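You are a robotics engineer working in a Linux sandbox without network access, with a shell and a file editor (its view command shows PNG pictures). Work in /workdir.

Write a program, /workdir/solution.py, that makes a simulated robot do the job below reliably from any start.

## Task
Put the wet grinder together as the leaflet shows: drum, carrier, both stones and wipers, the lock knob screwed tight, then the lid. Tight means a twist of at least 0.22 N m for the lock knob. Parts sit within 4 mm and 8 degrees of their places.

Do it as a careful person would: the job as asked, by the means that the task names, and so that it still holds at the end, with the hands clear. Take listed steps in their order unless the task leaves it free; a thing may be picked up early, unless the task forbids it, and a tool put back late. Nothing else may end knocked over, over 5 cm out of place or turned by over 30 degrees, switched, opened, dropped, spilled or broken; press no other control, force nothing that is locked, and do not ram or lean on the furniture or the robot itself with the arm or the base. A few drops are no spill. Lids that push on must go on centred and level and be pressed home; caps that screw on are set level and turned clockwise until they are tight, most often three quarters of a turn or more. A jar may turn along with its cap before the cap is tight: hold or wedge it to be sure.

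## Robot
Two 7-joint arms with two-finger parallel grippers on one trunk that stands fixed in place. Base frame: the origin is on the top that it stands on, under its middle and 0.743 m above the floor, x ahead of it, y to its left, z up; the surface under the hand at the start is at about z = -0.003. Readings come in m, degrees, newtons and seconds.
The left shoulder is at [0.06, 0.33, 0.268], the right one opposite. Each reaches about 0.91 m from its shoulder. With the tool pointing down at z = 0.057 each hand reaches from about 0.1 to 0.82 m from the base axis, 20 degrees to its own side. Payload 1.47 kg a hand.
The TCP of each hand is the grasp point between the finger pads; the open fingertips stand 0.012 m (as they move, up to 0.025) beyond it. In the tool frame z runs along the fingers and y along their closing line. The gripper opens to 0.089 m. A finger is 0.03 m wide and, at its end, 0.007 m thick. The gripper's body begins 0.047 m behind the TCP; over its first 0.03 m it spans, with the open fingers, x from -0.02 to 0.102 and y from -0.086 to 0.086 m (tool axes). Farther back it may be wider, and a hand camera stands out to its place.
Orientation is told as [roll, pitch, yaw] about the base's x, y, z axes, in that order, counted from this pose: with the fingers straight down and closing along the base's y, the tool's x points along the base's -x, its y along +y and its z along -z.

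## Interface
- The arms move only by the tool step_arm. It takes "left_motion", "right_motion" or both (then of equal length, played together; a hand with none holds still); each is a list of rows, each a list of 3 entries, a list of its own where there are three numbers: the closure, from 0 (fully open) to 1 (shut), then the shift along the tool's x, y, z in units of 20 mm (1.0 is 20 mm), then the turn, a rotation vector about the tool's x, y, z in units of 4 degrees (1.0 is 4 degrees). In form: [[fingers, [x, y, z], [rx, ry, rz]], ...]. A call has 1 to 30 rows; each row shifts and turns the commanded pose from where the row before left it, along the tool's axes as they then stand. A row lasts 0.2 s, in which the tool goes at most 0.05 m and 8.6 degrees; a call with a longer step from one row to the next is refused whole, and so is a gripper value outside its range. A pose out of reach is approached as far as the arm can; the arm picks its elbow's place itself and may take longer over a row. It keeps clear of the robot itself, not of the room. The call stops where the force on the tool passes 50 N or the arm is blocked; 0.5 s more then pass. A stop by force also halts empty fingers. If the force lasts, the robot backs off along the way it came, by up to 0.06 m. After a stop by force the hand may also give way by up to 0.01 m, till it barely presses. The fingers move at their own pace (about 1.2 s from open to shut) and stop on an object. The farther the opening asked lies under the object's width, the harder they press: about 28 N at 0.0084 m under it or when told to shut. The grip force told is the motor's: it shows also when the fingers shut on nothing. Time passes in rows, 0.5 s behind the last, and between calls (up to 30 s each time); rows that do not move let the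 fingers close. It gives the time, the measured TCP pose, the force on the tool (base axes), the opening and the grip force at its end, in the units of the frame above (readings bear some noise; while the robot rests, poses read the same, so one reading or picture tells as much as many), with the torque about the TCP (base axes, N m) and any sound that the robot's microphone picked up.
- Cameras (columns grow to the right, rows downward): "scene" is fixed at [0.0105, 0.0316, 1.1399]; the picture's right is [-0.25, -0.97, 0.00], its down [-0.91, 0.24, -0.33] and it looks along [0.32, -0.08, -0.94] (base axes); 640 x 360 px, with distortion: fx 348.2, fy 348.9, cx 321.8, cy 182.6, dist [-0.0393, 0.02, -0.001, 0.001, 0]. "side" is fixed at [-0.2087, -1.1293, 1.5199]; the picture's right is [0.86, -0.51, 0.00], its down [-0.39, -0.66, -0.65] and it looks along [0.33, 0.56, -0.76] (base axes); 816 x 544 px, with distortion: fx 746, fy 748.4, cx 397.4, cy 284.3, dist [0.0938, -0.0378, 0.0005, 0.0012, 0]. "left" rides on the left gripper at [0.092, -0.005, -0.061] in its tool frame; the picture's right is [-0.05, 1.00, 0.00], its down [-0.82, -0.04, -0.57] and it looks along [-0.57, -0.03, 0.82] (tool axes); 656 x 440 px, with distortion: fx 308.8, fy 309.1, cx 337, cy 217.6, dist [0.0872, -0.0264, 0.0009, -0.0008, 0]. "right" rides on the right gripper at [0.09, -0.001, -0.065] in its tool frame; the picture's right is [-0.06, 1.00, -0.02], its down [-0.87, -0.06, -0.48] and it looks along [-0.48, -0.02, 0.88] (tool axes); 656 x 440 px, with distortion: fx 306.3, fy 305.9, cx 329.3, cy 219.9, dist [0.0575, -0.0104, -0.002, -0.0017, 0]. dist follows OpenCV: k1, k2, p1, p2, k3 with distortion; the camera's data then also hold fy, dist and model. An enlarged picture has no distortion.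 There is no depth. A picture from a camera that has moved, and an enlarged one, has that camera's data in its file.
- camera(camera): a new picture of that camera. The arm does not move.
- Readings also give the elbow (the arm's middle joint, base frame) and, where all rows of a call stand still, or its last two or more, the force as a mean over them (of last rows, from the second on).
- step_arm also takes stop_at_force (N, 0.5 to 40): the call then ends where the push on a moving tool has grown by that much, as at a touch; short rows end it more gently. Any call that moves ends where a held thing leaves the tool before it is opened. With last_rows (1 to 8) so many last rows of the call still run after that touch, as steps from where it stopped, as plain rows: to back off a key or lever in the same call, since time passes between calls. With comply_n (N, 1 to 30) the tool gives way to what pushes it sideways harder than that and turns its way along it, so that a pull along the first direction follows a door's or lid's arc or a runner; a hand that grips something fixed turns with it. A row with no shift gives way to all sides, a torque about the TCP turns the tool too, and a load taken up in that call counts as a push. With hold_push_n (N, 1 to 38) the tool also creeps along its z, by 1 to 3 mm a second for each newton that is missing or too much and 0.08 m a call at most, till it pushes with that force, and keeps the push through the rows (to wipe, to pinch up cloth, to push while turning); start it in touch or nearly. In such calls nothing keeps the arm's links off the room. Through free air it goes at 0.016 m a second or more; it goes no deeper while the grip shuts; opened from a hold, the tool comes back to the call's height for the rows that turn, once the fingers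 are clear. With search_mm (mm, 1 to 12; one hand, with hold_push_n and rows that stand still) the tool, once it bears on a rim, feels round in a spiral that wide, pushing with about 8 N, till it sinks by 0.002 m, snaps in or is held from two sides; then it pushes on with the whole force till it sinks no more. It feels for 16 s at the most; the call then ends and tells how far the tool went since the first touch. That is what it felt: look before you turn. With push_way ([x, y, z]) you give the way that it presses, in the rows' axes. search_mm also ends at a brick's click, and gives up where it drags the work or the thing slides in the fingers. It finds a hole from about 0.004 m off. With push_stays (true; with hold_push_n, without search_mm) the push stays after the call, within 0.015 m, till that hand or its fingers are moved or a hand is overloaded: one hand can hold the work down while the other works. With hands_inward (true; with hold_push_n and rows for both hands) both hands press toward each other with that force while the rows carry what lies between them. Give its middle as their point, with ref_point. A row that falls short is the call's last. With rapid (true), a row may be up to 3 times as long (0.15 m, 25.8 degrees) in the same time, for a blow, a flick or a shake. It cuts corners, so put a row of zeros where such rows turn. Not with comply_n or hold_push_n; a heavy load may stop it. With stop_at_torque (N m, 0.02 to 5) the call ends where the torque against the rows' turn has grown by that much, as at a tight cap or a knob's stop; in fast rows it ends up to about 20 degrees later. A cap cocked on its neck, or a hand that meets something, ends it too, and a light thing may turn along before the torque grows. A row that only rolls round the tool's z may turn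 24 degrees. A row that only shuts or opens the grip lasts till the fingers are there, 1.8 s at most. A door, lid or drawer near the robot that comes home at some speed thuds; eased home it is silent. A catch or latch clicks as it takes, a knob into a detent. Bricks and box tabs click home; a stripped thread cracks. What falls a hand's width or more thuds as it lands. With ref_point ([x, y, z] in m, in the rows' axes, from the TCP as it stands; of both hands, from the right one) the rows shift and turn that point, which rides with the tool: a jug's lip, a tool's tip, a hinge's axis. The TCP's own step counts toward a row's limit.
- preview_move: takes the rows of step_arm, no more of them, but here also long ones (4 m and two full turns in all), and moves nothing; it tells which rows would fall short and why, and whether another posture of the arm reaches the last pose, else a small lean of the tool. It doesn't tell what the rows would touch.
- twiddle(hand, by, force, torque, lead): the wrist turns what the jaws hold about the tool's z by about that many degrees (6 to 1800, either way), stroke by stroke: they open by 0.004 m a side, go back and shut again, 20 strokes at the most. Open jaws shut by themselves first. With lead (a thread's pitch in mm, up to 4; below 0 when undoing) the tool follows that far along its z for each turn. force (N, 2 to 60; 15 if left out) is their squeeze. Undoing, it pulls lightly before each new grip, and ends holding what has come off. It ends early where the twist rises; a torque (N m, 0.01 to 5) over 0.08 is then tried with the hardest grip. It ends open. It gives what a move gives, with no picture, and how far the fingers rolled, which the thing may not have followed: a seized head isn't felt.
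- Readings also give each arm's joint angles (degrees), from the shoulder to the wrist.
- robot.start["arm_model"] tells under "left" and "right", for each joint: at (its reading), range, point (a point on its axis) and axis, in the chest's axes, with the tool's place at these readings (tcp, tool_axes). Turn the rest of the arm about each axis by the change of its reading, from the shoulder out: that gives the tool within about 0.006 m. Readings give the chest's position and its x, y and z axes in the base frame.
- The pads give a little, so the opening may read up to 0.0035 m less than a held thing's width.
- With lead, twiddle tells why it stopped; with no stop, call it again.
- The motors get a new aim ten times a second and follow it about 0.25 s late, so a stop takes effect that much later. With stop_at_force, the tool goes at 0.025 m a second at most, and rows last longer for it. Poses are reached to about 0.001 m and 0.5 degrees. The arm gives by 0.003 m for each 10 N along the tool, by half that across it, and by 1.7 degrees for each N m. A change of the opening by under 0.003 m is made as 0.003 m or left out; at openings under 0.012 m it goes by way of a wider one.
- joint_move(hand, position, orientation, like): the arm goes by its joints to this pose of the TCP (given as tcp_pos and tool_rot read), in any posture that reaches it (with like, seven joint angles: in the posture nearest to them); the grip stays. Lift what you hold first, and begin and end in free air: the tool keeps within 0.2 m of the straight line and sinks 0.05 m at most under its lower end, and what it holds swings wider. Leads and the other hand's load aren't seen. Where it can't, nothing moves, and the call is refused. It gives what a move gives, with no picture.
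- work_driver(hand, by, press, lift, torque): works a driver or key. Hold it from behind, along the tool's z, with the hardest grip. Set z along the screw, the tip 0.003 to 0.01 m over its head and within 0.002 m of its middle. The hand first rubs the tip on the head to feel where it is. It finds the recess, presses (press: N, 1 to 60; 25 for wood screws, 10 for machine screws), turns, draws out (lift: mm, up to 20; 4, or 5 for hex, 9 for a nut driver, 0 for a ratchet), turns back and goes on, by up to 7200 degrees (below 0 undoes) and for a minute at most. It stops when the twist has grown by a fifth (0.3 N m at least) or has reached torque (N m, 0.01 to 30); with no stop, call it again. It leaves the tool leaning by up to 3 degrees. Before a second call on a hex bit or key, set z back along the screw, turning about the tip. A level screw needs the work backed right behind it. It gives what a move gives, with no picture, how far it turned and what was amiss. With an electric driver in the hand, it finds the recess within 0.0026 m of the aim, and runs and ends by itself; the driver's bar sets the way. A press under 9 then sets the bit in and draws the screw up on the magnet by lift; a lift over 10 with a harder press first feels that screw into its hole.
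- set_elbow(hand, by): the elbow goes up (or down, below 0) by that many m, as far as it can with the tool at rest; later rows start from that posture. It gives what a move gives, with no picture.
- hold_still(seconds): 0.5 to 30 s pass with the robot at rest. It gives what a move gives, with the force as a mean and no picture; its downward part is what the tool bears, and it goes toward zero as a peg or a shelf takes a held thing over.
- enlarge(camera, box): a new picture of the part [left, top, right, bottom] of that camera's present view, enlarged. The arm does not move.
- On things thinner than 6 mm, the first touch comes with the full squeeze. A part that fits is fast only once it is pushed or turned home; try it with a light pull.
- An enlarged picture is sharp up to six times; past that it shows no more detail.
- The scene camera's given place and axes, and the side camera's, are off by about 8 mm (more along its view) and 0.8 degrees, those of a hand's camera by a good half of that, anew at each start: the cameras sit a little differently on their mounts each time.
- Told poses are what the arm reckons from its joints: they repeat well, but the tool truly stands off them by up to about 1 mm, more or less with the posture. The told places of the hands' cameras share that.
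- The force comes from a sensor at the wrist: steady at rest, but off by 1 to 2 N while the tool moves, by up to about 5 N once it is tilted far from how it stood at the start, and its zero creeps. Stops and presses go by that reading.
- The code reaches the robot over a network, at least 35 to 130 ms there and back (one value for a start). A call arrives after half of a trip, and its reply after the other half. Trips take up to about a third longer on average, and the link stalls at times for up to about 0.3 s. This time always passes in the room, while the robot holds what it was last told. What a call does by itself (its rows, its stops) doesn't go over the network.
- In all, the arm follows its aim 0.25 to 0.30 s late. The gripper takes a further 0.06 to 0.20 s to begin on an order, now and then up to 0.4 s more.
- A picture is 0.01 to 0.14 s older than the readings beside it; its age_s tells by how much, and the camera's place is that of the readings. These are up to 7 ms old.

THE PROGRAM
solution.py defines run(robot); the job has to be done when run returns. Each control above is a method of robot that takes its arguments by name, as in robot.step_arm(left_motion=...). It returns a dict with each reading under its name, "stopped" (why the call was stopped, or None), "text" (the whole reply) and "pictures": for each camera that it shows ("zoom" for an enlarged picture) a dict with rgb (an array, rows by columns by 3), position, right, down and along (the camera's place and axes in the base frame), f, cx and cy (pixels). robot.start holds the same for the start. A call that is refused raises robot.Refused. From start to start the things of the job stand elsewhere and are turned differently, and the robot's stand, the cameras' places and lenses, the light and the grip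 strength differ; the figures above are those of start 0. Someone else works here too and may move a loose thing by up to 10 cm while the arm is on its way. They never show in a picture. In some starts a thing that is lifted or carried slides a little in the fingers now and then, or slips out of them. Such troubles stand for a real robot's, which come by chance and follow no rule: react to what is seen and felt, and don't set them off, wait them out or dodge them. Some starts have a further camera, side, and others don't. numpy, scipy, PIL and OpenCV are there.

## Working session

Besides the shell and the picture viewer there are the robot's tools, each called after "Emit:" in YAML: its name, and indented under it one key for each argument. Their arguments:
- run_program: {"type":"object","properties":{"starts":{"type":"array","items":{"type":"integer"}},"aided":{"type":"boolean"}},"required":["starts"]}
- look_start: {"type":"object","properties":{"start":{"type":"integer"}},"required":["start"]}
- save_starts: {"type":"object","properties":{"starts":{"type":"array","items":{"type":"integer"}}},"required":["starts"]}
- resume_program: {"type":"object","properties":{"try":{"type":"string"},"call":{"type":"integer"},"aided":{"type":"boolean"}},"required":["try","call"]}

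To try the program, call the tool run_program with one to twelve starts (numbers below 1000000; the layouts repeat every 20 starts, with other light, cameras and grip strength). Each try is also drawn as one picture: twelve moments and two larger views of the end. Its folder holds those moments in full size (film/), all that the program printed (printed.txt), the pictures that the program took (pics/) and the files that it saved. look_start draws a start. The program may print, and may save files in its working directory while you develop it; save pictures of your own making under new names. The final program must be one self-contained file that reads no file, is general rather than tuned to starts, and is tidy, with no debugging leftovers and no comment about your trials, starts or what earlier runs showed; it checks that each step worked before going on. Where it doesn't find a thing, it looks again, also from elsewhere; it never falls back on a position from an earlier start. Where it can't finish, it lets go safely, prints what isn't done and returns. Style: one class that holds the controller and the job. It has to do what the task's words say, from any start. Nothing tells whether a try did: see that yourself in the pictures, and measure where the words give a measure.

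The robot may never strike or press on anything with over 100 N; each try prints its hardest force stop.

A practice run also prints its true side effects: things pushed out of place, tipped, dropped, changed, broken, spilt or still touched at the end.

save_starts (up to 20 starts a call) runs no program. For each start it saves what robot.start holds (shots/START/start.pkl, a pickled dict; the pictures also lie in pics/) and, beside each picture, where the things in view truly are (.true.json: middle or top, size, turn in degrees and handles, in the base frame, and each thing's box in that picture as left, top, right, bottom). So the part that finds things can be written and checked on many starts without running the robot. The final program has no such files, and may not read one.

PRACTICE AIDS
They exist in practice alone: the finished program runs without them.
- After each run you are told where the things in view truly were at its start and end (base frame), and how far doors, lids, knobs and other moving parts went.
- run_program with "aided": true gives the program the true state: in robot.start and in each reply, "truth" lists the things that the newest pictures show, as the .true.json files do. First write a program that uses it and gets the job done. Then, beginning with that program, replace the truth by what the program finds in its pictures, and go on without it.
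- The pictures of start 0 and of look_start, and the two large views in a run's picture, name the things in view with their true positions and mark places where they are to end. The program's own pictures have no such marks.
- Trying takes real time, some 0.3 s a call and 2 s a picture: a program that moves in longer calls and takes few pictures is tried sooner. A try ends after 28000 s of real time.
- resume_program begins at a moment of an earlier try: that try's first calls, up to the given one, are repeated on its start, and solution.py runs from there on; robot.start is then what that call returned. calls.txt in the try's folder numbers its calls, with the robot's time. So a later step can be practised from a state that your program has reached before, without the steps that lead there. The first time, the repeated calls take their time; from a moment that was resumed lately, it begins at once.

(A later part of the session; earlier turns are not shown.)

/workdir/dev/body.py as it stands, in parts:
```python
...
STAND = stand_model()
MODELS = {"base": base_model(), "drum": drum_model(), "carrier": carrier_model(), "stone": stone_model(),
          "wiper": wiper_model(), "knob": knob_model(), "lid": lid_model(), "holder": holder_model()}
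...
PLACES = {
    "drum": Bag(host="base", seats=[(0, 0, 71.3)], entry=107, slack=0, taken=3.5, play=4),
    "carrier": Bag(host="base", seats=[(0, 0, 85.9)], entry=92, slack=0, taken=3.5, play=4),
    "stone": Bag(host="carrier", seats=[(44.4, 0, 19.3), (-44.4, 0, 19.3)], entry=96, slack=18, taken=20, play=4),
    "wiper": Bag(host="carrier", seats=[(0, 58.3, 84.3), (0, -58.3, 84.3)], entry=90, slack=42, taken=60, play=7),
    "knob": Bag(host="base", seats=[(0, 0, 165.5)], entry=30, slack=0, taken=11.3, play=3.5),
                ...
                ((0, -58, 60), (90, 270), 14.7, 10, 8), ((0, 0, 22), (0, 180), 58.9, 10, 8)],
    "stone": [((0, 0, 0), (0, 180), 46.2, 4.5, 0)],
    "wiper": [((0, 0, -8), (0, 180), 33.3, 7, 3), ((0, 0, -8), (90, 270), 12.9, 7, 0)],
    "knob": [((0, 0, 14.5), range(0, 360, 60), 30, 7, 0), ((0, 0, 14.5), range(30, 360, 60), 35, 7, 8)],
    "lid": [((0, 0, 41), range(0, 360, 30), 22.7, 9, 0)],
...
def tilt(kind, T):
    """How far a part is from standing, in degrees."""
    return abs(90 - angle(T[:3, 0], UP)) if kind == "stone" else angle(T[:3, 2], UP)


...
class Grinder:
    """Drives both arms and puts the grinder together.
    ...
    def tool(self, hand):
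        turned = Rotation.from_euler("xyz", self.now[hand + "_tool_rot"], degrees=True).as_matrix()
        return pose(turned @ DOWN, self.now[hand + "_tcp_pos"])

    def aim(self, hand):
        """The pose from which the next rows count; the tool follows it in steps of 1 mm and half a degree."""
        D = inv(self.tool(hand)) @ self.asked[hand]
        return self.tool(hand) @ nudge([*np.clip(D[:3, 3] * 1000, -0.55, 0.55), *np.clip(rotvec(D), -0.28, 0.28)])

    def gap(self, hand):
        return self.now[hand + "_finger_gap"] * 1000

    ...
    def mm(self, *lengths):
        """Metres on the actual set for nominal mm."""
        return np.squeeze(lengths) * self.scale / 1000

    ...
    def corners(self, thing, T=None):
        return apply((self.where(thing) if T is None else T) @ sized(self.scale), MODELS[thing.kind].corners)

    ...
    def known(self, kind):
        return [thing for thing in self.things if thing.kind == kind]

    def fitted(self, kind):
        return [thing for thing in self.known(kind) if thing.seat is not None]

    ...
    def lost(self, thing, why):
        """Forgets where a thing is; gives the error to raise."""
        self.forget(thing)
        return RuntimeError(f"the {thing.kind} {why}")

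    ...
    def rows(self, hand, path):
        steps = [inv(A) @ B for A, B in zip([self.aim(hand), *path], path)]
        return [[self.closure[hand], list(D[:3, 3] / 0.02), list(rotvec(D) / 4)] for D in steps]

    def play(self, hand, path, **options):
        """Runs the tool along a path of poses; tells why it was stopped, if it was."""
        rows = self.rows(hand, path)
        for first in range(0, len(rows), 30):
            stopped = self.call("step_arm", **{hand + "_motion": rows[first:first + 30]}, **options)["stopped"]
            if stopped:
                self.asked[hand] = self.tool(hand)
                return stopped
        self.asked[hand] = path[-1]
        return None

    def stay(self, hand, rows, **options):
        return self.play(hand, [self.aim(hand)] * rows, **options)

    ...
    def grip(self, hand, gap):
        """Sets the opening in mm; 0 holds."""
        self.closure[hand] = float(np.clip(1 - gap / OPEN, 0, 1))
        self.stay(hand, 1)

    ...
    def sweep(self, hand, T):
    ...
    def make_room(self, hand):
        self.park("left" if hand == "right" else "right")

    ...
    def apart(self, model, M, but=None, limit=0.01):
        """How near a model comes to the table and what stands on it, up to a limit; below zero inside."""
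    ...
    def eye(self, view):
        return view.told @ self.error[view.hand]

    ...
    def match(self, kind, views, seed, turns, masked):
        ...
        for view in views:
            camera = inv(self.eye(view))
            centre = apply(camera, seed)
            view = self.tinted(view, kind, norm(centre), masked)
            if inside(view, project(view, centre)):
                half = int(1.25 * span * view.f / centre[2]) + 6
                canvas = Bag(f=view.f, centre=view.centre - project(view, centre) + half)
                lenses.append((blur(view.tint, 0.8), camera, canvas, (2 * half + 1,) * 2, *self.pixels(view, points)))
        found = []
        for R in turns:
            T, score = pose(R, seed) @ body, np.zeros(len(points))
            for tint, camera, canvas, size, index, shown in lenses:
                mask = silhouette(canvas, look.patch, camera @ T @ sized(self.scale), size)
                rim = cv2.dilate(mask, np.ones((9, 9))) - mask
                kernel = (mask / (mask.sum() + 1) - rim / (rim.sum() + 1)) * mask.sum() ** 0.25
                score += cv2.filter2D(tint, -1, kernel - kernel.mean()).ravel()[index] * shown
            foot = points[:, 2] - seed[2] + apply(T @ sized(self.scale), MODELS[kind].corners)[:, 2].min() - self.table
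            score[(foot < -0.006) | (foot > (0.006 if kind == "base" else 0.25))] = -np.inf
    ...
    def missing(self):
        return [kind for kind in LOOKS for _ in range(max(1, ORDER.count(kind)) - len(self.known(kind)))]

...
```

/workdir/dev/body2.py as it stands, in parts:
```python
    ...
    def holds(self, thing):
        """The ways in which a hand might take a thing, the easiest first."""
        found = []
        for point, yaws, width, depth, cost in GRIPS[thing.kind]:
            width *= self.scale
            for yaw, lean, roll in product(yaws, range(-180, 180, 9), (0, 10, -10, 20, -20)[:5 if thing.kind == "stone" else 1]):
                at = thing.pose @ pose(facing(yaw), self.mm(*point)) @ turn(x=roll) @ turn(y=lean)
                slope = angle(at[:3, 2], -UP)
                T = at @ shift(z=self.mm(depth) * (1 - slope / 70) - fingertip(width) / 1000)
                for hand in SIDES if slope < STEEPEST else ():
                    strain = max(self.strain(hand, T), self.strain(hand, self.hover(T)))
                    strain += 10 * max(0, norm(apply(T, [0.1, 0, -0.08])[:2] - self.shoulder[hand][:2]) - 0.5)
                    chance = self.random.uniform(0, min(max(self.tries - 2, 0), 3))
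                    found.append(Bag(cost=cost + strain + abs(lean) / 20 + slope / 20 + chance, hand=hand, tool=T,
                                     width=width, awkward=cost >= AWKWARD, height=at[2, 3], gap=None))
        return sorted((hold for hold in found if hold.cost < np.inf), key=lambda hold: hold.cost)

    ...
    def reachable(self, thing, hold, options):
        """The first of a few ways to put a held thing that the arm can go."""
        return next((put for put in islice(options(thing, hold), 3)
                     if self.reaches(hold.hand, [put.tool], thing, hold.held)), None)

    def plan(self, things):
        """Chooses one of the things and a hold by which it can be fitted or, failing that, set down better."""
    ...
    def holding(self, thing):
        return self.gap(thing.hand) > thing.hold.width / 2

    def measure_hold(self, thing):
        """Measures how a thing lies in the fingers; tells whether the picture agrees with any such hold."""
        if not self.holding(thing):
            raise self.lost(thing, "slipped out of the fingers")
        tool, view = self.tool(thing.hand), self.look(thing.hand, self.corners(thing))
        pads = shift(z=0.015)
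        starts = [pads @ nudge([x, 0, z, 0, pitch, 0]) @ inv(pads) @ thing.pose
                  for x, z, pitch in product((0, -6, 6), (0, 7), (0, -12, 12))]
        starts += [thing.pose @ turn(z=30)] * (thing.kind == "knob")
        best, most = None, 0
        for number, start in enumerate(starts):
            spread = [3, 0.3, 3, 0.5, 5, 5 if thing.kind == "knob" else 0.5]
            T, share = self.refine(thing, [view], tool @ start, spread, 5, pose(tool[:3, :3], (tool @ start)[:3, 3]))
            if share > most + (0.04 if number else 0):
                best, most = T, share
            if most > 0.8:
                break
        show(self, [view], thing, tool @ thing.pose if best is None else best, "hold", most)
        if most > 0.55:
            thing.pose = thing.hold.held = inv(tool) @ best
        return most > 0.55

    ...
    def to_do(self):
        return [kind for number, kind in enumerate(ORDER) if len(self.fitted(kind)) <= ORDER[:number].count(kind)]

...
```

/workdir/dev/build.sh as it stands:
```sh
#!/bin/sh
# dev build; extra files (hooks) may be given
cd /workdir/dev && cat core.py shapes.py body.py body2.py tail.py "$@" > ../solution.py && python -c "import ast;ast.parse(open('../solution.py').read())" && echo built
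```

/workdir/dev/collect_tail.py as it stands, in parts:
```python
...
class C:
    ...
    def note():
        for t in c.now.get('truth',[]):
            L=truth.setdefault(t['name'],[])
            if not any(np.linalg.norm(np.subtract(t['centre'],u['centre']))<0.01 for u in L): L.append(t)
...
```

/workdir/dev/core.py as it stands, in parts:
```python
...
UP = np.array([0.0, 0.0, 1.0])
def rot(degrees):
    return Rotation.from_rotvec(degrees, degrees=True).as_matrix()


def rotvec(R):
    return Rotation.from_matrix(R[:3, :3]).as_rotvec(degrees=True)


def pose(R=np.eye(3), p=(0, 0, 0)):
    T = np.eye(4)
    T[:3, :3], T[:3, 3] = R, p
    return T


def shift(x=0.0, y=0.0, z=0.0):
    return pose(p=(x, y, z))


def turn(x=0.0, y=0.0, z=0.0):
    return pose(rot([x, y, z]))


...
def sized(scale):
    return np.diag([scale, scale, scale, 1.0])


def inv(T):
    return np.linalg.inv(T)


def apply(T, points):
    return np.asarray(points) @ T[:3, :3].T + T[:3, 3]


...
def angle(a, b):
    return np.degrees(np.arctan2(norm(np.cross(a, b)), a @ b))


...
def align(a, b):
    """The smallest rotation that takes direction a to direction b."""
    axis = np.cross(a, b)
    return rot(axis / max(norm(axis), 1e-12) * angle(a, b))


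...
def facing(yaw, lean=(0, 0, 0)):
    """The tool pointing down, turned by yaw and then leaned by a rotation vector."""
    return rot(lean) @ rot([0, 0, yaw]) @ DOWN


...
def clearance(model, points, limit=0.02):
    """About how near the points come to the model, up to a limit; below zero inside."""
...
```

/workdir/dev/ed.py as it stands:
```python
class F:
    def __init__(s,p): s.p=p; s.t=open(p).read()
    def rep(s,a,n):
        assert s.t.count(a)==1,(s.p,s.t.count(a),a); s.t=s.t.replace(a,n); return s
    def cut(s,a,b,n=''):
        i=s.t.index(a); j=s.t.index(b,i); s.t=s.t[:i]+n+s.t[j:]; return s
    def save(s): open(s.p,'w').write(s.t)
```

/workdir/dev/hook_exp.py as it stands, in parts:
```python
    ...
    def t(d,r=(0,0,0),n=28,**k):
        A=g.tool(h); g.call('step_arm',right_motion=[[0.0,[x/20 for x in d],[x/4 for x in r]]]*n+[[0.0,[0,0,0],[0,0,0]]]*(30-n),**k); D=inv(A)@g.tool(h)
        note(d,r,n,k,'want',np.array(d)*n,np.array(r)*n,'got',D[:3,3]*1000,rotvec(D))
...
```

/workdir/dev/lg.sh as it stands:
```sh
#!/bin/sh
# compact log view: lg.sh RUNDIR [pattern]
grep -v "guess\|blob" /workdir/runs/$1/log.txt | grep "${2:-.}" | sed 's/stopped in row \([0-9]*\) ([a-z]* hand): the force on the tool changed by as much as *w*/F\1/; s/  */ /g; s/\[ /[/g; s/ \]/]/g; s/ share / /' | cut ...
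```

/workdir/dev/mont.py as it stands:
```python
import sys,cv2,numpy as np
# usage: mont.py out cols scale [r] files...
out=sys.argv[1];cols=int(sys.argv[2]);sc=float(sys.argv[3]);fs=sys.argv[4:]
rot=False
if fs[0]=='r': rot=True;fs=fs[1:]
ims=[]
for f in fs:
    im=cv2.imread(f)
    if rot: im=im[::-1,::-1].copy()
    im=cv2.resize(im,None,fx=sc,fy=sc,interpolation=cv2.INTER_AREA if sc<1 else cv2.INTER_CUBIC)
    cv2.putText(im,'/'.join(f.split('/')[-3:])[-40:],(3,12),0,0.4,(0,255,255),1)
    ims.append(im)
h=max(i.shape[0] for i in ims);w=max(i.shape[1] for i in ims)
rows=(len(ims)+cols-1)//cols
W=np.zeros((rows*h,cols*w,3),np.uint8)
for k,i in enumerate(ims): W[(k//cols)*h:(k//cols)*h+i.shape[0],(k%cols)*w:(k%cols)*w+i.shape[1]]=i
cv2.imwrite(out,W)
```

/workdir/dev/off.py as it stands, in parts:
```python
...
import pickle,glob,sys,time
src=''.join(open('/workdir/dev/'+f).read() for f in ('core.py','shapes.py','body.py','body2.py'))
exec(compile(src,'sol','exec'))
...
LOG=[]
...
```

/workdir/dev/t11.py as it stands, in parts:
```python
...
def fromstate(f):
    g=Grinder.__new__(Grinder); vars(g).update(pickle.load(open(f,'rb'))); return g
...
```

```bash
cd /workdir/dev && ./lg.sh 019_start132 want 190
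```

```text
[202] (0.24, 0.26, -1.94) (0, 0, 0) 28 {} want [6.72 7.28 -54.32] [0 0 0] got [6.31 8.61 -53.47] [-0. -0. 0.]
[203] (-0.24, -0.26, 1.94) (0, 0, 0) 28 {'stop_at_force': 6} want [-6.72 -7.28 54.32] [0 0 0] got [-5.8 -8.66 53.37] [0.1 -0. 0.]
[204] (0.2, 0.3, -1.9) (0, 0, 0) 28 {'stop_at_force': 6} want [5.6 8.4 -53.2] [0 0 0] got [5.57 8.84 -52.99] [-0.1 0. -0.]
[205] (-0.2, -0.3, 1.9) (0, 0, 0) 28 {} want [-5.6 -8.4 53.2] [0 0 0] got [-5.64 -9.24 53.07] [-0. -0. 0.]
[206] (0.34, 0.16, -1.0) (0, 0, 0) 30 {'stop_at_force': 6} want [10.2 4.8 -30.] [0 0 0] got [9.21 6.48 -30.37] [-0. -0. 0.]
[207] (0.34, 0.16, -1.0) (0, 0, 0) 28 {'stop_at_force': 6} want [9.52 4.48 -28.] [0 0 0] got [7.99 5.64 -27.48] [0.1 -0. 0.]
[208] (-0.34, -0.16, 1.0) (0, 0, 0) 30 {} want [-10.2 -4.8 30.] [0 0 0] got [-8.63 -6.26 29.88] [-0.1 0. -0.]
[209] (-0.34, -0.16, 1.0) (0, 0, 0) 28 {} want [-9.52 -4.48 28.] [0 0 0] got [-8.34 -5.18 28.28] [0.1 -0. 0.]
[210] (0, 0, 0) (0.24, 0.16, 0.34) 28 {} want [0 0 0] [6.72 4.48 9.52] got [-0.53 0.24 -0.5] [6.82 4.6 9.53]
[211] (0, 0, 0) (-0.24, -0.16, -0.34) 28 {} want [0 0 0] [-6.72 -4.48 -9.52] got [0.01 -0.72 0.7] [-7. -4.28 -9.46]
```

```bash
cd /workdir/dev
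python - <<'EOF'
from ed import F
F('body.py').rep('''        steps = [inv(A) @ B for A, B in zip([self.aim(hand), *path], path)]
        return [[self.closure[hand], list(D[:3, 3] / 0.02), list(rotvec(D) / 4)] for D in steps]
''','''        """The rows for a path. The arm takes shifts in tenths of a mm, so what is left over is carried on."""
        here, rows = self.aim(hand), []
        for T in path:
            D = inv(here) @ T
            D[:3, 3] = np.round(D[:3, 3], 4)
            here = here @ D
            rows.append([self.closure[hand], list(D[:3, 3] / 0.02), list(rotvec(D) / 4)])
        return rows
''').save()
EOF
cat > mc.py <<'EOF'
# Monte-Carlo of the planner for dropped parts
import off,sys
from off import *
from t11 import fromstate
rng=np.random.default_rng(int(sys.argv[3]) if len(sys.argv)>3 else 0)
def rests_of(kind):
    m=MODELS[kind]; H=ConvexHull(m.corners)
    vol=[ConvexHull(s) for s in m.solids]; com=sum(v.volume*s[v.vertices].mean(0) for v,s in zip(vol,m.solids))/sum(v.volume for v in vol)
    out=[]
    for eq in np.unique(np.round(H.equations,4),axis=0):
        d=-(eq[:3]@com+eq[3]); p=com+eq[:3]*d
        if (H.equations[:,:3]@p+H.equations[:,3]).max()<1e-4 and all(angle(eq[:3],o)>20 for o in out): out.append(eq[:3])
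    return out
def drop(g,th,downs):
    m=MODELS[th.kind]; a=th.pose[:3,3]; b=g.known('base')[0].pose[:3,3]
    while True:
        R=rot([0,0,rng.uniform(0,360)])@(np.eye(3) if th.kind=='stone' else align(downs[rng.integers(len(downs))]+1e-6,-UP))
        p=a+(b-a)*rng.uniform(0,1)**2+rng.normal(0,.04,3); T=pose(R,p); T[2,3]+=g.table-g.corners(th,T)[:,2].min()
        ok=lambda T:g.apart(m,shift(z=.001)@T@sized(g.scale),th)>0.0002
        if not ok(T): continue
        if th.kind=='stone':
            for k in range(int(rng.uniform(0,100))):
                if not ok(T@shift(y=.002)):
                    for j in range(30):
                        c=[T@turn(z=s)@shift(y=.001) for s in (3,-3)]; c=[x for x in c if ok(x)]
                        if not c: break
                        T=c[0]
                    break
                T=T@shift(y=.002)
        return T
if __name__=='__main__':
    kind=sys.argv[1]; downs=rests_of(kind); print(np.array(downs)) if kind!='stone' else 0
    states=[]
    for f in sorted(glob.glob('../runs/01[47]_start*/state*.pkl')):
        g=fromstate(f)
        if g.to_do() and g.to_do()[0]==kind and not any(t.hand for t in g.things) and not g.missing(): states.append(f)
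    res=[]; bad=[]
    for n in range(int(sys.argv[2])):
        f=states[rng.integers(len(states))]; g=fromstate(f); g.reaches=lambda *a,**k:True; g.traces=[]
        th=[t for t in g.known(kind) if t.seat is None][0]; th.pose=th.home=drop(g,th,downs); t0=time.time()
        try: g.plan([th]); r=LOG[-1][3]
        except RuntimeError:
            r='FAIL'; bad.append((f,kind,th.pose))
            near=min(((clearance(MODELS[o.kind],apply(inv(o.pose@sized(g.scale)),g.corners(th)),.2),o.kind) for o in g.things))
            print(f[8:20],th.pose[:3,3]*1000,'tilt %.0f'%tilt(kind,th.pose),'near %.0f %s'%(near[0]*1000,near[1]),'stand %.0f'%(1000*clearance(STAND,g.corners(th),.2)),len(g.holds(th)),'%.0fs'%(time.time()-t0))
        res.append(r)
    print(kind,{r:res.count(r) for r in set(res)}); pickle.dump(bad,open('bad_%s.pkl'%kind,'wb'))
EOF
export OMP_NUM_THREADS=1 OPENBLAS_NUM_THREADS=1; (timeout 550 python mc.py stone 40 > mc1.txt 2>&1 &  timeout 550 python mc.py wiper 50 > mc2.txt 2>&1; wait); cat mc1.txt mc2.txt
```

```text
017_start137 [329.72 245.97  18.69] tilt 0 near 2 base stand 161 188 1s
014_start110 [267.09 -22.96  22.01] tilt 0 near 1 base stand 170 204 1s
stone {'FAIL': 2, 'puts': 38}
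[[-1.   -0.   -0.07]
 [-0.   -1.   -0.07]
 [-0.    0.   -1.  ]
 [-0.   -0.    1.  ]
 [ 0.    1.   -0.07]
 [ 1.    0.   -0.07]]
014_start119 [224.45 -87.12  -0.38] tilt 180 near 67 base stand 150 96 3s
014_start119 [ 242.07 -189.31    7.12] tilt 86 near 9 base stand 85 39 0s
017_start138 [291.81 254.64  12.36] tilt 86 near 12 base stand 155 34 0s
014_start111 [445.96 313.77   7.63] tilt 86 near 2 holder stand 200 34 0s
017_start138 [325.32 236.56  12.36] tilt 86 near 4 base stand 105 32 0s
wiper {'puts': 26, 'FAIL': 5, 'rests': 19}
```

```bash
cd /workdir/dev && python - <<'EOF'
from ed import F
F('body.py').rep('''    "stone": [((0, 0, 0), (0, 180), 46.2, 4.5, 0)],
    "wiper": [((0, 0, -8), (0, 180), 33.3, 7, 3), ((0, 0, -8), (90, 270), 12.9, 7, 0)],
''','''    "stone": [((0, 0, 0), (0, 180), 46.2, 4.5, 0), ((0, 0, 0), (90, 270), 60.7, 12, 8)],
    "wiper": [((0, 0, -8), (0, 180), 33.3, 7, 3), ((0, 0, -8), (90, 270), 12.9, 7, 0),
              ((0, 0, -40), (0, 180), 24, 7, 10), ((0, 0, -72), (0, 180), 24, 7, 10)],
''').save()
F('body2.py').rep('''            for yaw, lean, roll in product(yaws, range(-180, 180, 9), (0, 10, -10, 20, -20)[:5 if thing.kind == "stone" else 1]):
                at = thing.pose @ pose(facing(yaw), self.mm(*point)) @ turn(x=roll) @ turn(y=lean)
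''','''            for yaw, lean, roll in product(yaws, range(-180, 180, 9), rolls):
                at = thing.pose @ turn(x=roll) @ pose(facing(yaw), self.mm(*point)) @ turn(y=lean)
''').rep('''        found = []
        for point, yaws, width''','''        found, rolls = [], range(-20, 21, 10) if thing.kind == "stone" else [0]
        for point, yaws, width''').rep('''        if not self.holding(thing):
            raise self.lost(thing, "slipped out of the fingers")
        if stopped:
''','''        if stopped:
            self.stay(hand, 8)
        if not self.holding(thing):
            raise self.lost(thing, "slipped out of the fingers")
        if stopped:
''').save()
EOF
export OMP_NUM_THREADS=1 OPENBLAS_NUM_THREADS=1; (timeout 570 python mc.py stone 100 > mc1.txt 2>&1 &  timeout 570 python mc.py wiper 80 > mc2.txt 2>&1; wait); cat mc1.txt mc2.txt
```

```text
stone {'puts': 86, 'rests': 14}
[[-1.   -0.   -0.07]
 [-0.   -1.   -0.07]
 [-0.    0.   -1.  ]
 [-0.   -0.    1.  ]
 [ 0.    1.   -0.07]
 [ 1.    0.   -0.07]]
017_start138 [291.81 254.64  12.36] tilt 86 near 12 base stand 155 34 0s
017_start138 [325.32 236.56  12.36] tilt 86 near 4 base stand 105 32 0s
014_start119 [164.04  -6.29   7.12] tilt 86 near 15 wiper stand 91 144 1s
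014_start114 [361.35 188.9   11.77] tilt 86 near 2 base stand 200 42 0s
wiper {'rests': 34, 'puts': 42, 'FAIL': 4}
```

```bash
cd /workdir/dev && cat > hook_drop.py <<'EOF'

DROPS=['carrier','stone','wiper','wiper','knob','lid']
_lift=Grinder.lift
def lift(self,thing):
    _lift(self,thing)
    key=(thing.kind,len(self.fitted(thing.kind)))
    done=vars(self).setdefault('dropped',[])
    if key in done or key[1]>=DROPS.count(thing.kind): return
    put=self.reachable(thing,thing.hold,self.puts)
    if put is None: return
    done.append(key); h=thing.hand
    rng=np.random.default_rng(int(self.scale*1e7)+len(done)); frac=rng.uniform(0.1,0.5)
    play=self.play
    def part(hand,path,**k):
        del self.play
        play(hand,path[:int(len(path)*frac)+1]); self.grip(hand,self.gap(hand)+4); self.stay(hand,3); self.grip(hand,0)
        note('DEVDROP',thing.kind,frac,self.tool(hand)[:3,3]*1000)
        raise RuntimeError('dev drop of the '+thing.kind)
    self.make_room(h); self.play=part
    self.sweep(h,shift(z=self.mm(PLACES[thing.kind].entry)+0.012)@put.tool)
Grinder.lift=lift
EOF
./build.sh hook_drop.py
```

```text
built
```

Emit:
run_program:
  starts: [0,1,2,7]
  aided: true

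```text
start 0: the program ran to its end; ended at 1069 s after 449 calls; force stops 0; side effects: wg stone2 on the floor; picture: runs/020_start0/film.png
truly, at the start (base frame, m): wet grinder base middle [0.37, -0.07, 0.086], turned -80.0 degrees; grinder drum middle [0.46, 0.227, 0.05], turned -60.0 degrees; roller carrier middle [0.287, -0.352, 0.037], turned -77.0 degrees; roller stone middle [0.297, 0.224, 0.031], turned -173.0 degrees; roller stone middle [0.305, 0.142, 0.031], turned -168.0 degrees; batter wiper middle [0.283, 0.325, 0.05], turned 93.0 degrees; batter wiper middle [0.275, 0.287, 0.05], turned 102.0 degrees; grinder lid middle [0.531, -0.314, 0.02], turned -95.0 degrees; lock knob middle [0.345, -0.455, 0.008], turned -54.0 degrees; roller holder middle [0.286, 0.233, 0.015], turned -78.0 degrees
truly, at the end (base frame, m): wet grinder base middle [0.37, -0.07, 0.086], turned -80.0 degrees; grinder drum middle [0.315, -0.081, 0.122], turned -81.0 degrees; roller carrier middle [0.315, -0.079, 0.123], turned -81.0 degrees; roller stone middle [0.309, -0.036, 0.103], turned 100.0 degrees; roller stone middle [-1.095, 0.714, -0.72], turned 96.0 degrees; batter wiper middle [0.283, 0.324, 0.05], turned 92.0 degrees; batter wiper middle [0.274, 0.287, 0.05], turned 102.0 degrees; grinder lid middle [0.531, -0.314, 0.02], turned -95.0 degrees; lock knob middle [0.345, -0.455, 0.008], turned -54.0 degrees
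Trying again: dev drop of the carrier
Trying again: dev drop of the stone
Giving up: not found: stone
Not fitted: stone, wiper, wiper, knob, lid

start 1: the program ran to its end; ended at 1382 s after 607 calls; force stops 0; side effects: none; picture: runs/020_start1/film.png
truly, at the start (base frame, m): wet grinder base middle [0.439, 0.082, 0.088], turned -91.0 degrees; grinder drum middle [0.487, 0.317, 0.048], turned -107.0 degrees; roller carrier middle [0.279, -0.202, 0.034], turned -85.0 degrees; roller stone middle [0.209, 0.309, 0.027], turned 178.0 degrees; roller stone middle [0.207, 0.219, 0.027], turned 178.0 degrees; batter wiper middle [0.213, 0.434, 0.048], turned -92.0 degrees; batter wiper middle [0.212, 0.381, 0.048], turned 88.0 degrees; grinder lid middle [0.484, -0.262, 0.015], turned -104.0 degrees; lock knob middle [0.261, -0.321, 0.002], turned -104.0 degrees; wet grinder leaflet middle [0.724, -0.292, 0.131], turned -90.0 degrees; roller holder middle [0.21, 0.321, 0.01], turned -92.0 degrees
truly, at the end (base frame, m): wet grinder base middle [0.439, 0.082, 0.088], turned -91.0 degrees; grinder drum middle [0.376, 0.082, 0.127], turned -82.0 degrees; roller carrier middle [0.379, 0.083, 0.129], turned -91.0 degrees; roller stone middle [0.38, 0.129, 0.107], turned 89.0 degrees; roller stone middle [0.381, 0.034, 0.106], turned -91.0 degrees; batter wiper middle [0.374, 0.275, -0.005], turned 172.0 degrees; batter wiper middle [0.316, 0.084, 0.128], turned 88.0 degrees; grinder lid middle [0.484, -0.262, 0.015], turned -104.0 degrees; lock knob middle [0.261, -0.321, 0.002], turned -104.0 degrees; roller holder middle [0.21, 0.32, 0.01], turned -92.0 degrees
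Trying again: the fingers missed the carrier
Trying again: the left hand did not arrive: out of reach
Trying again: dev drop of the carrier
Trying again: the left hand did not arrive: out of reach
Trying again: the stone slipped out of the fingers
Trying again: dev drop of the stone
Trying again: dev drop of the wiper
Trying again: dev drop of the wiper
Trying again: the wiper slipped out of the fingers
Trying again: the right hand did not arrive: out of reach
Trying again: the wiper cannot be taken where it lies
Trying again: the fingers missed the wiper
Trying again: the right hand did not arrive: out of reach
Trying again: the wiper cannot be taken where it lies
Trying again: the right hand did not arrive: out of reach
Not fitted: wiper, knob, lid

start 2: the program ran to its end; ended at 620 s after 272 calls; force stops 0; side effects: none; picture: runs/020_start2/film.png
truly, at the start (base frame, m): wet grinder base middle [0.356, 0.013, 0.086], turned -74.0 degrees; grinder drum middle [0.468, 0.276, 0.049], turned -53.0 degrees; roller carrier middle [0.26, -0.244, 0.035], turned -76.0 degrees; roller stone middle [0.261, 0.285, 0.029], turned 10.0 degrees; roller stone middle [0.28, 0.202, 0.029], turned -168.0 degrees; batter wiper middle [0.227, 0.418, 0.048], turned 89.0 degrees; batter wiper middle [0.246, 0.353, 0.048], turned -76.0 degrees; grinder lid middle [0.508, -0.357, 0.017], turned -95.0 degrees; lock knob middle [0.252, -0.39, 0.004], turned -87.0 degrees; roller holder middle [0.259, 0.296, 0.012], turned -78.0 degrees
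truly, at the end (base frame, m): wet grinder base middle [0.356, 0.013, 0.086], turned -74.0 degrees; grinder drum middle [0.298, -0.005, 0.124], turned -161.0 degrees; roller carrier middle [0.26, -0.244, 0.035], turned -76.0 degrees; roller stone middle [0.261, 0.285, 0.029], turned 10.0 degrees; roller stone middle [0.28, 0.202, 0.029], turned -168.0 degrees; batter wiper middle [0.227, 0.418, 0.048], turned 89.0 degrees; batter wiper middle [0.246, 0.353, 0.048], turned -76.0 degrees; grinder lid middle [0.508, -0.357, 0.017], turned -95.0 degrees; lock knob middle [0.252, -0.39, 0.004], turned -87.0 degrees
Trying again: the left hand did not arrive: stopped in row 26 (left hand): the held thing left the tool; the commanded pose is now the measured one
Giving up: not found: drum
Not fitted: drum, carrier, stone, stone, wiper, wiper, knob, lid

start 7: the program ran to its end; ended at 2605 s after 989 calls; force stops 0; side effects: none; picture: runs/020_start7/film.png
truly, at the start (base frame, m): wet grinder base middle [0.424, -0.251, 0.093], turned -92.0 degrees; grinder drum middle [0.425, 0.011, 0.052], turned -101.0 degrees; roller carrier middle [0.39, -0.489, 0.038], turned -61.0 degrees; roller stone middle [0.178, 0.037, 0.031], turned -169.0 degrees; roller stone middle [0.195, -0.053, 0.032], turned -172.0 degrees; batter wiper middle [0.141, 0.14, 0.052], turned 103.0 degrees; batter wiper middle [0.164, 0.11, 0.052], turned -82.0 degrees; grinder lid middle [0.582, -0.545, 0.019], turned -82.0 degrees; lock knob middle [0.386, -0.665, 0.005], turned -73.0 degrees; roller holder middle [0.176, 0.049, 0.013], turned -79.0 degrees
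truly, at the end (base frame, m): wet grinder base middle [0.424, -0.251, 0.093], turned -92.0 degrees; grinder drum middle [0.362, -0.249, 0.133], turned -25.0 degrees; roller carrier middle [0.358, -0.249, 0.135], turned -92.0 degrees; roller stone middle [0.354, -0.297, 0.112], turned 88.0 degrees; roller stone middle [0.358, -0.199, 0.112], turned -92.0 degrees; batter wiper middle [0.423, -0.25, 0.133], turned -92.0 degrees; batter wiper middle [0.294, -0.248, 0.142], turned 88.0 degrees; grinder lid middle [0.582, -0.545, 0.019], turned -82.0 degrees; lock knob middle [0.686, -0.806, 0.009], turned -26.0 degrees
Trying again: dev drop of the carrier
Trying again: dev drop of the stone
Trying again: the stone is no longer where it was
Trying again: the fingers missed the wiper
Trying again: the fingers missed the wiper
Trying again: the fingers missed the wiper
Trying again: the fingers missed the wiper
Trying again: the fingers missed the wiper
Trying again: the fingers missed the wiper
Trying again: dev drop of the wiper
Trying again: the wiper is no longer where it was
Trying again: dev drop of the wiper
Trying again: the wiper did not go home
Trying again: the wiper cannot be taken where it lies
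Trying again: dev drop of the knob
Giving up: not found: knob
Not fitted: knob, lid
```

```bash
cd /workdir/dev && ./lg.sh 020_start1 . 170 | sed -n '/install carrier/,$p' | grep -v "lifted\| grip " | head -120
```

```text
[147] == install carrier try 1 cpu 33
[150] plan carrier right puts 0.4034 26.2382 42.2382 [0.25 30.4 0.09 155.16 -0. -0.]
[153] v014 measure carrier 0.91 [-0.04 0.08 0.09 0.02 0.24 0.02]
[159] MISHAP the fingers missed the carrier
[167] v015 rejected carrier 0.17 [266.01 -109.7 72.99 98.42 10.75]
[190] v016 found carrier 0.91 [274.66 -131.85 -9.1 0.16 95.27]
[190] == install carrier try 2 cpu 55
[194] plan carrier left puts 0.1828 26.2382 42.2382 [0.51 -65.06 0.09 70.33 -0. 0.]
[197] MISHAP the left hand did not arrive: out of reach
[197] == install carrier try 3 cpu 56
[201] plan carrier right puts 0.7421 26.2382 42.2382 [0.29 42.7 0.09 142.57 0. 0.]
[204] v017 measure carrier 0.93 [-0.05 -0.03 -0.08 0.02 0.22 -0.]
[209] v018 hold carrier 0.93 [-0.2 -1.08 0.01 -0.03 0.01 -0.16]
[213] SOUND thud
[215] DEVDROP carrier 0.1337 [274.4 -130.5 198.2]
[215] MISHAP dev drop of the carrier
[224] v019 found carrier 0.85 [277.51 -133.05 -9.23 0.19 94.88]
[224] == install carrier try 4 cpu 58
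[227] plan carrier left puts 0.7241 26.2382 42.2382 [0.51 -64.83 0.09 69.71 -0. 0.]
[230] MISHAP the left hand did not arrive: out of reach
[230] == install carrier try 5 cpu 59
[234] plan carrier right puts 0.8963 26.2382 42.2382 [0.29 42.15 0.09 142.73 0. 0.]
[237] v020 measure carrier 0.93 [0.04 0.13 0.19 0.02 0.22 0.02]
[242] v021 hold carrier 0.93 [0.3 -0.65 0.13 -0. 0.01 -0.08]
[246] v022 hold carrier 0.88 [0.01 -0.05 0.22 -0.03 -0.01 -0.]
[249] lowered carrier 0.0 None [0.76 0.02 -0.07] [-0.6, -1.0, 3.1] [-0.04, 0.04, 0.0]
[254] v023 measure carrier 0.75 [-0.23 0.66 -0.06 0.06 0.39 0.13]
[254] == install stone try 1 cpu 61
[258] plan stone left puts 2.39 50.5086 66.5086 [0.19 -37.16 0.05 36.67 2.73 13.14]
[262] v024 measure stone 0.95 [0.77 -0.56 -0.36 -0. 0. -0.25]
[269] v025 hold stone 0.92 [0.05 -0.31 0.18 -0.03 0.89 -0.14]
[271] MISHAP the stone slipped out of the fingers
[281] v026 found stone 0.77 [207.27 220.12 28.19 0.39 -0.82]
[281] == install stone try 2 cpu 66
[283] plan stone left puts 2.385 50.5086 66.5086 [0.19 -36.98 0.05 36.95 2.67 13.15]
[286] v027 measure stone 0.98 [0.73 -0.59 -0.25 0. 0.06 -0.2]
[291] v028 hold stone 0.95 [-0.32 -0.07 0.38 -0.02 0.77 -0.02]
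[295] SOUND thud
[297] DEVDROP stone 0.3934 [255.8 174.5 255.9]
[297] MISHAP dev drop of the stone
[306] v029 rejected stone 0.00 [230.62 175.37 72.7 0.32 172.42]
[329] v030 found stone 0.81 [223.44 116.79 22.49 65. 63.81]
[329] == install stone try 3 cpu 85
[331] plan stone left puts 3.6872 50.5086 66.5086 [0.15 -10.13 0.05 190.29 18.22 12.08]
[334] v031 measure stone 0.90 [0.91 -0.59 -0.36 0. -0.01 -0.42]
[339] v032 hold stone 0.95 [-0.11 -0.03 0.54 -0.07 0.32 -0.23]
[343] v033 hold stone 0.94 [0.3 0.63 -0.38 -0.08 0.09 -0.04]
[344] v034 measure carrier 0.85 [1.02 0.88 1.03 0.17 0.28 0.12]
[347] lowered stone 0.006 None [-0.03 0.05 6.17] [-0.2, 0.7, -3.4] [-0.1, -0.04, 0.0]
[351] felt F9 0.215
[355] v035 measure stone 0.93 [0.84 -1.83 -0.72 0.16 0.01 0.88]
[355] == install stone try 1 cpu 101
[357] plan stone left rests 13.5096 50.5086 66.5086 [0.27 -55.27 0.04 108.36 38.96 17.8]
[360] v036 measure stone 0.96 [0.67 -0.71 -0.01 0.03 -0.03 -0.17]
[365] v037 hold stone 0.95 [0.11 0.32 0.05 0.38 -0.87 -0.09]
[367] set down stone 5.5724 19.1397 [0.41 -1.62 0.03 181.62 1.52 -53.98]
[379] v038 found stone 0.80 [478.64 313.24 15.75 0.65 0.96]
[379] == install stone try 2 cpu 112
[381] plan stone left puts 1.4957 50.5086 66.5086 [0.42 -2.29 0.03 183.25 -0. 0.]
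[384] v039 measure stone 0.98 [0.46 -0.47 0.08 -0. -0.1 -0.21]
[389] v040 hold stone 0.93 [0.08 0.38 0.27 0.01 0.51 -0.04]
[393] v041 hold stone 0.88 [2.32 0.35 -0.45 0.01 -0.63 0.06]
[394] v042 measure carrier 0.72 [1.46 0.45 0.38 -0.21 -0.33 0.01]
[397] lowered stone 0.008 None [-0.17 0.35 8.32] [0.2, 0.4, -2.9] [-0.06, 0.03, 0.01]
[401] felt F100.3366
[405] v043 measure stone 0.92 [-1.11 -0.45 1.5 0.08 0.07 0.11]
[405] == install wiper try 1 cpu 115
[407] plan wiper left puts 1.1159 14.103 30.103 [0.19 34.04 0.1 143.73 5.32 7.26]
[410] v044 measure wiper 1.00 [-0.4 -0.37 0.12 -0.07 0.04 0.05]
[415] v045 hold wiper 1.00 [-0.08 0.16 0.47 0.2 -0.61 -0.24]
[419] SOUND thud
[421] DEVDROP wiper 0.4665 [315.9 338.8 310.3]
[421] MISHAP dev drop of the wiper
[430] v046 rejected wiper 0.39 [171.33 425.32 28.19 83.09 174.49]
[454] v047 found wiper 0.85 [408.58 298.3 1.31 85.23 99.42]
[454] == install wiper try 2 cpu 142
[456] plan wiper left puts 1.7099 14.103 30.103 [0.16 18.79 0.1 159.98 3.08 8.46]
[460] v048 measure wiper 1.00 [0.52 -0.2 0.12 -0.05 0.01 -0.55]
[465] v049 hold wiper 0.91 [0.31 0.04 0.22 -0.13 0.37 0.19]
[469] v050 hold wiper 0.93 [-1.26 -0. 1.04 0.09 -1.41 -0.06]
[470] v051 measure carrier 0.73 [-0.02 0.52 0.27 0.02 0.31 -0.73]
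[473] lowered wiper 0.0 None [-0.36 0.29 1.16] [0.0, 0.3, -0.2] [-0.06, -0.05, 0.0]
[478] v052 measure wiper 1.00 [0.83 -0.49 -2.28 -0.14 -0.51 0.19]
[478] == install wiper try 1 cpu 144
[480] plan wiper left puts 13.1705 36.4055 52.4055 [0.35 -4.86 0.02 343.25 -0.08 32.3]
[484] v053 measure wiper 0.83 [0.7 -0.2 -0.55 -0.15 -0.37 0.62]
[489] v054 hold wiper 0.84 [-1.53 -0.94 2.14 -0.6 0.92 0.56]
[492] STOP stopped in row 6 (left hand): the held thing left the tool; the commanded p
[495] DEVDROP wiper 0.4423 [410.3 300.7 205.8]
[495] MISHAP dev drop of the wiper
[504] v055 found wiper 0.82 [425.77 257.89 -3.62 88.41 -135.32]
[504] == install wiper try 2 cpu 159
[506] plan wiper left rests 19.6953 26.2382 34.2382 [0.31 -10.68 0.02 177.6 4.21 34.24]
[510] v056 measure wiper 0.81 [0.57 -0.15 -0.68 -0.16 -0.31 -0.04]
[515] v057 hold wiper 0.91 [-0.43 0.22 -0.35 -0.67 1.78 1.09]
[516] SOUND thud
[517] MISHAP the wiper slipped out of the fingers
[526] v058 found wiper 0.70 [417.85 268.27 -2.34 86.44 109.18]
[526] == install wiper try 3 cpu 180
[530] plan wiper right rests 29.9436 36.4055 52.4055 [0.69 60.38 0.02 293.29 -22.6 -1.81]
[533] MISHAP the right hand did not arrive: out of reach
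[533] == install wiper try 4 cpu 183
[542] MISHAP the wiper cannot be taken where it lies
[551] v059 found wiper 0.70 [417.97 267.71 -0.83 86.07 -118.73]
[551] == install wiper try 5 cpu 196
[553] plan wiper left rests 28.8786 26.2382 34.2382 [0.32 -10.87 0.02 184.51 9.88 -3.18]
[556] v060 measure wiper 0.78 [1.18 -0.49 -0.44 -0.04 -0.24 -0.5]
[562] MISHAP the fingers missed the wiper
[570] v061 found wiper 0.75 [418.82 270.1 0.12 86.02 102.7]
[570] == install wiper try 6 cpu 214
[576] plan wiper right rests 41.4504 36.4055 52.4055 [0.69 60.92 0.02 294.26 -40.73 -5.94]
[579] MISHAP the right hand did not arrive: out of reach
[579] == install wiper try 7 cpu 217
[588] MISHAP the wiper cannot be taken where it lies
[597] v062 found wiper 0.75 [418.69 270.49 -0.55 86.01 106.34]
[597] == install wiper try 8 cpu 232
[602] plan wiper right rests 35.3422 36.4055 52.4055 [0.69 60.69 0.02 293.01 -31.9 -3.64]
[605] MISHAP the right hand did not arrive: out of reach
[607] real 1334.8565 cpu 234.3282
```

```bash
cd /workdir/dev && ./lg.sh 020_start7 . 150 | sed -n '/DEVDROP stone/,$p' | grep -v "lifted\|== install" | head -110
```

```text
[204] DEVDROP stone 0.2992 [202.6 -54.4 261.4]
[204] MISHAP dev drop of the stone
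[213] v022 rejected stone 0.27 [196.31 -11.31 45.29 20.72 12.13]
[236] v023 rejected stone 0.00 [176.05 81.93 32.27 0.49 11.7]
[245] v024 rejected stone 0.00 [196.93 4.91 31.6 55.47 -154.72]
[251] v025 rejected stone 0.00 [201.34 48.81 164.02 0.75 147.55]
[257] v026 rejected stone 0.00 [198.7 74.61 186.77 3.56 162.56]
[284] v027 rejected stone 0.44 [176.15 83.72 36.49 48.4 9.95]
[292] v028 rejected stone 0.00 [197.03 5.88 34.33 0.36 51.51]
[299] v029 rejected stone 0.30 [170.8 74.61 118.49 73.38 -92.5]
[306] v030 rejected stone 0.56 [272.78 -265.57 22.58 37.45 94.58]
[333] v031 rejected stone 0.57 [175.66 83.59 35.58 42.77 5.77]
[341] v032 rejected stone 0.00 [199.04 2.08 34.18 2.28 52.33]
[349] v033 rejected stone 0.25 [178.88 81.34 76.86 1.95 12.24]
[355] v034 rejected stone 0.00 [207.33 53.53 173.9 0.96 155.07]
[358] plan stone right puts 1.3197 51.7858 67.7858 [0.38 72.05 0.05 118.84 4.82 -8.76]
[362] v035 measure stone 0.25 [-0.15 -0.6 0.03 -0. 0. -1.28]
[362] MISHAP the stone is no longer where it was
[372] v036 found stone 0.77 [176.08 81.65 32.2 0.15 11.69]
[397] v037 found stone 0.84 [193.27 8.93 32.22 0.14 0.7]
[400] plan stone right puts 1.6642 51.7858 67.7858 [0.36 68.33 0.05 112.37 3.81 -9.25]
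[404] v038 measure stone 0.96 [0.81 -0.01 -0.57 0.02 -0.1 -0.17]
[408] grip 52.1 51.7858 24.9 [0.4, -0.9, 0.5]
[409] v039 hold stone 0.99 [-0.31 -0.39 0.57 0. 0.38 -0.09]
[413] v040 hold stone 0.91 [-0.03 -0.07 0.45 0.01 0.1 -0.02]
[414] v041 measure carrier 0.79 [0.1 0.23 0.06 0.25 -0.04 0.11]
[417] lowered stone 0.01 None [-0.24 0.15 9.76] [0.4, -0.9, -2.6] [0.14, 0.07, -0.01]
[421] felt F120.753
[425] v042 measure stone 0.87 [0.39 -0.36 0.87 0.25 -0.01 -0.21]
[428] plan stone left rests 9.3329 68.0389 84.0389 [0.28 -64.99 0.04 166.68 2.3 9.73]
[431] v043 measure stone 0.99 [0.29 -0.42 -0.19 -0.03 0.13 0.09]
[435] grip 68.3 68.0389 25.1 [0.2, 0.6, 0.7]
[436] v044 hold stone 0.95 [0.05 -0.22 0.72 -0.01 -0.83 0.03]
[438] set down stone 0.8276 0.1326 [0.48 -41.15 0.03 191.15 1.16 -5.89]
[449] v045 found stone 0.80 [426.88 9.78 19.7 0.36 59.72]
[453] plan stone right puts 1.7025 51.7858 67.7858 [0.5 42.8 0.04 16.92 0. -0.]
[457] v046 measure stone 0.98 [1.24 0.02 -0.03 -0.03 0.01 0.07]
[461] grip 52.1 51.7858 24.6 [-0.4, -1.8, 1.8]
[462] v047 hold stone 0.94 [0.11 0.32 0.11 0.02 0.28 -0.03]
[467] v048 hold stone 0.95 [0.14 -0.22 0.26 0. 0.2 -0.02]
[468] v049 measure carrier 0.83 [-0.02 0.06 0.28 0.1 0. 0.02]
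[472] lowered stone 0.009 None [-0.06 0.63 9.17] [0.4, -0.9, -2.9] [0.14, 0.08, -0.02]
[476] felt F110.7881
[480] v050 measure stone 0.97 [0.05 1.54 1.13 0.11 -0.01 0.13]
[482] plan wiper right puts 1.7572 14.4597 22.4597 [0.45 76.76 0.11 111.37 0. -0.]
[485] v051 measure wiper 0.77 [-0.14 3.57 0.07 0.1 0.01 3.15]
[488] MISHAP the fingers missed the wiper
[497] v052 found wiper 0.71 [162.59 113.52 99.11 3.19 102.19]
[500] plan wiper right puts 5.1274 37.3261 53.3261 [0.45 76.95 0.11 205.23 0.92 -3.05]
[504] v053 measure wiper 0.67 [0.77 -0.21 -0.15 -0.09 0.27 -0.67]
[507] MISHAP the fingers missed the wiper
[516] v054 found wiper 0.74 [162.32 113.46 99.03 4.25 102.42]
[519] plan wiper right puts 5.3939 37.3261 53.3261 [0.45 77. 0.11 205.36 0.01 -4.25]
[523] v055 measure wiper 0.58 [0.96 -0.28 -0.16 0.02 -0.1 0.05]
[526] MISHAP the fingers missed the wiper
[535] v056 found wiper 0.74 [162.55 113.76 99.17 2.33 102.12]
[538] plan wiper right puts 5.6582 37.3261 53.3261 [0.46 76.98 0.11 25.15 -0. -0.]
[542] v057 measure wiper 0.98 [1.13 0.79 -0.27 0.17 -0.05 -0.9]
[545] MISHAP the fingers missed the wiper
[554] v058 found wiper 0.70 [162.46 113.58 99. 4.14 101.57]
[557] plan wiper right puts 6.3812 37.3261 53.3261 [0.45 76.97 0.11 24.55 0.53 -4.11]
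[561] v059 measure wiper 1.00 [0.98 -0.06 0.2 -0.24 0.7 -0.3]
[564] MISHAP the fingers missed the wiper
[573] v060 found wiper 0.90 [162.71 113.63 99.17 3.03 101.38]
[576] plan wiper right puts 6.4652 37.3261 53.3261 [0.45 76.94 0.11 204.42 0.68 -2.95]
[580] v061 measure wiper 0.71 [0.42 0.04 -0.21 -0.11 0.31 0.19]
[583] MISHAP the fingers missed the wiper
[593] v062 found wiper 0.83 [162.93 113.68 99.09 2.86 101.44]
[596] plan wiper right puts 5.5144 37.3261 53.3261 [0.48 80.27 0.11 202.88 0. -0.]
[600] v063 measure wiper 0.58 [3.07 0.97 -0.08 0.05 0.06 -1.28]
[604] grip 37.3 37.3261 24.6 [0.4, -0.5, 0.8]
[605] v064 hold wiper 0.90 [-14.96 0.27 3.56 -0.1 16.16 -0.08]
[609] SOUND thud
[611] DEVDROP wiper 0.232 [145.4 141.5 319.]
[611] MISHAP dev drop of the wiper
[621] v065 rejected wiper 0.40 [175.35 188.93 64.59 115.96 10.21]
[644] v066 found wiper 0.87 [186.39 233.05 6.48 85.31 -173.8]
[647] plan wiper right puts 1.1017 14.4597 30.4597 [0.46 76.93 0.11 294.51 -0. 0.]
[651] v067 measure wiper 0.77 [0.63 0.07 -0. 0.11 0.01 -0.65]
[656] grip 14.3 14.4597 24.8 [0.5, -0.4, 0.7]
[657] v068 hold wiper 0.99 [-0.34 -0.11 0.6 -0.41 0.17 -0.35]
[662] v069 hold wiper 1.00 [-0.72 -0.18 0.5 0.13 -1.01 0.01]
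[663] v070 measure carrier 0.76 [0.2 0.39 0.17 -0.03 -0.08 0.49]
[666] lowered wiper 0.0 None [-0.2 -0.04 -0.09] [0.8, -0.4, 0.3] [0.06, 0.13, 0.0]
[671] v071 measure wiper 1.00 [1.41 0.6 -2.86 -0.31 -0.33 -0.78]
[673] plan wiper right rests 19.4327 37.3261 53.3261 [0.57 76.55 0.03 220.29 7.49 11.73]
[677] v072 measure wiper 0.89 [0.89 -2.99 0.01 0.07 0.18 3.6]
[681] grip 37.5 37.3261 24.4 [0.5, -0.6, 1.3]
[682] v073 hold wiper 0.98 [-0.79 0.32 -0.04 0.6 0.24 0.41]
[684] set down wiper 7.8221 26.6114 [0.49 43.4 0.08 166.6 -12.51 -52.53]
[699] v074 found wiper 0.78 [492.56 -13.42 3.71 84.79 64.94]
[703] plan wiper right rests 14.5937 37.3261 53.3261 [0.53 35.97 0.03 142.74 24.36 8.07]
[707] v075 measure wiper 0.36 [3.93 -1.49 -0.29 0. -0.01 -1.12]
[707] MISHAP the wiper is no longer where it was
[717] v076 found wiper 0.81 [493.24 -13.65 0.81 86.87 105.18]
[721] plan wiper right rests 14.8963 37.3261 53.3261 [0.54 36.4 0.03 315.78 10.5 22.82]
[725] v077 measure wiper 0.79 [0.15 -0.51 -0.72 -0.04 -0.38 0.01]
[729] grip 38.3 37.3261 24.9 [0.8, -0.8, 1.2]
[730] v078 hold wiper 0.81 [-0.03 -0.68 2.09 -0.49 -0.54 0.59]
[732] set down wiper 4.1088 8.4604 [0.49 45.39 0.09 284.61 -52.25 -13.62]
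[746] v079 found wiper 0.81 [483.42 -8.55 3.68 85.37 44.27]
[749] plan wiper right puts 13.5404 37.3261 53.3261 [0.53 36.89 0.03 125.88 31.15 9.8]
[753] v080 measure wiper 0.61 [3.51 -1.87 -0.91 -0.08 -0.43 -0.57]
[757] grip 38.1 37.3261 24.5 [0.8, -0.6, 0.8]
[758] v081 hold wiper 0.72 [-0.02 -0.11 2.32 0.02 11.73 0.01]
[762] SOUND thud
[764] DEVDROP wiper 0.1622 [488.7 -13.9 292.2]
[764] MISHAP dev drop of the wiper
[775] v082 rejected wiper 0.44 [495.13 33.29 1.88 89.53 -148.42]
[798] v083 found wiper 0.85 [558.8 -62.55 3.25 85.84 55.58]
```

```bash
cd /workdir/dev && R=../runs/020_start7; python mont.py m.png 2 0.6 $R/v023* $R/v027* $R/v052* $R/v058* $R/v062* $R/v054*; python mont.py m2.png 3 0.75 $R/v051* $R/v053* $R/v057* $R/v059* $R/v063* $R/v064*
```

```text
(no output)
```

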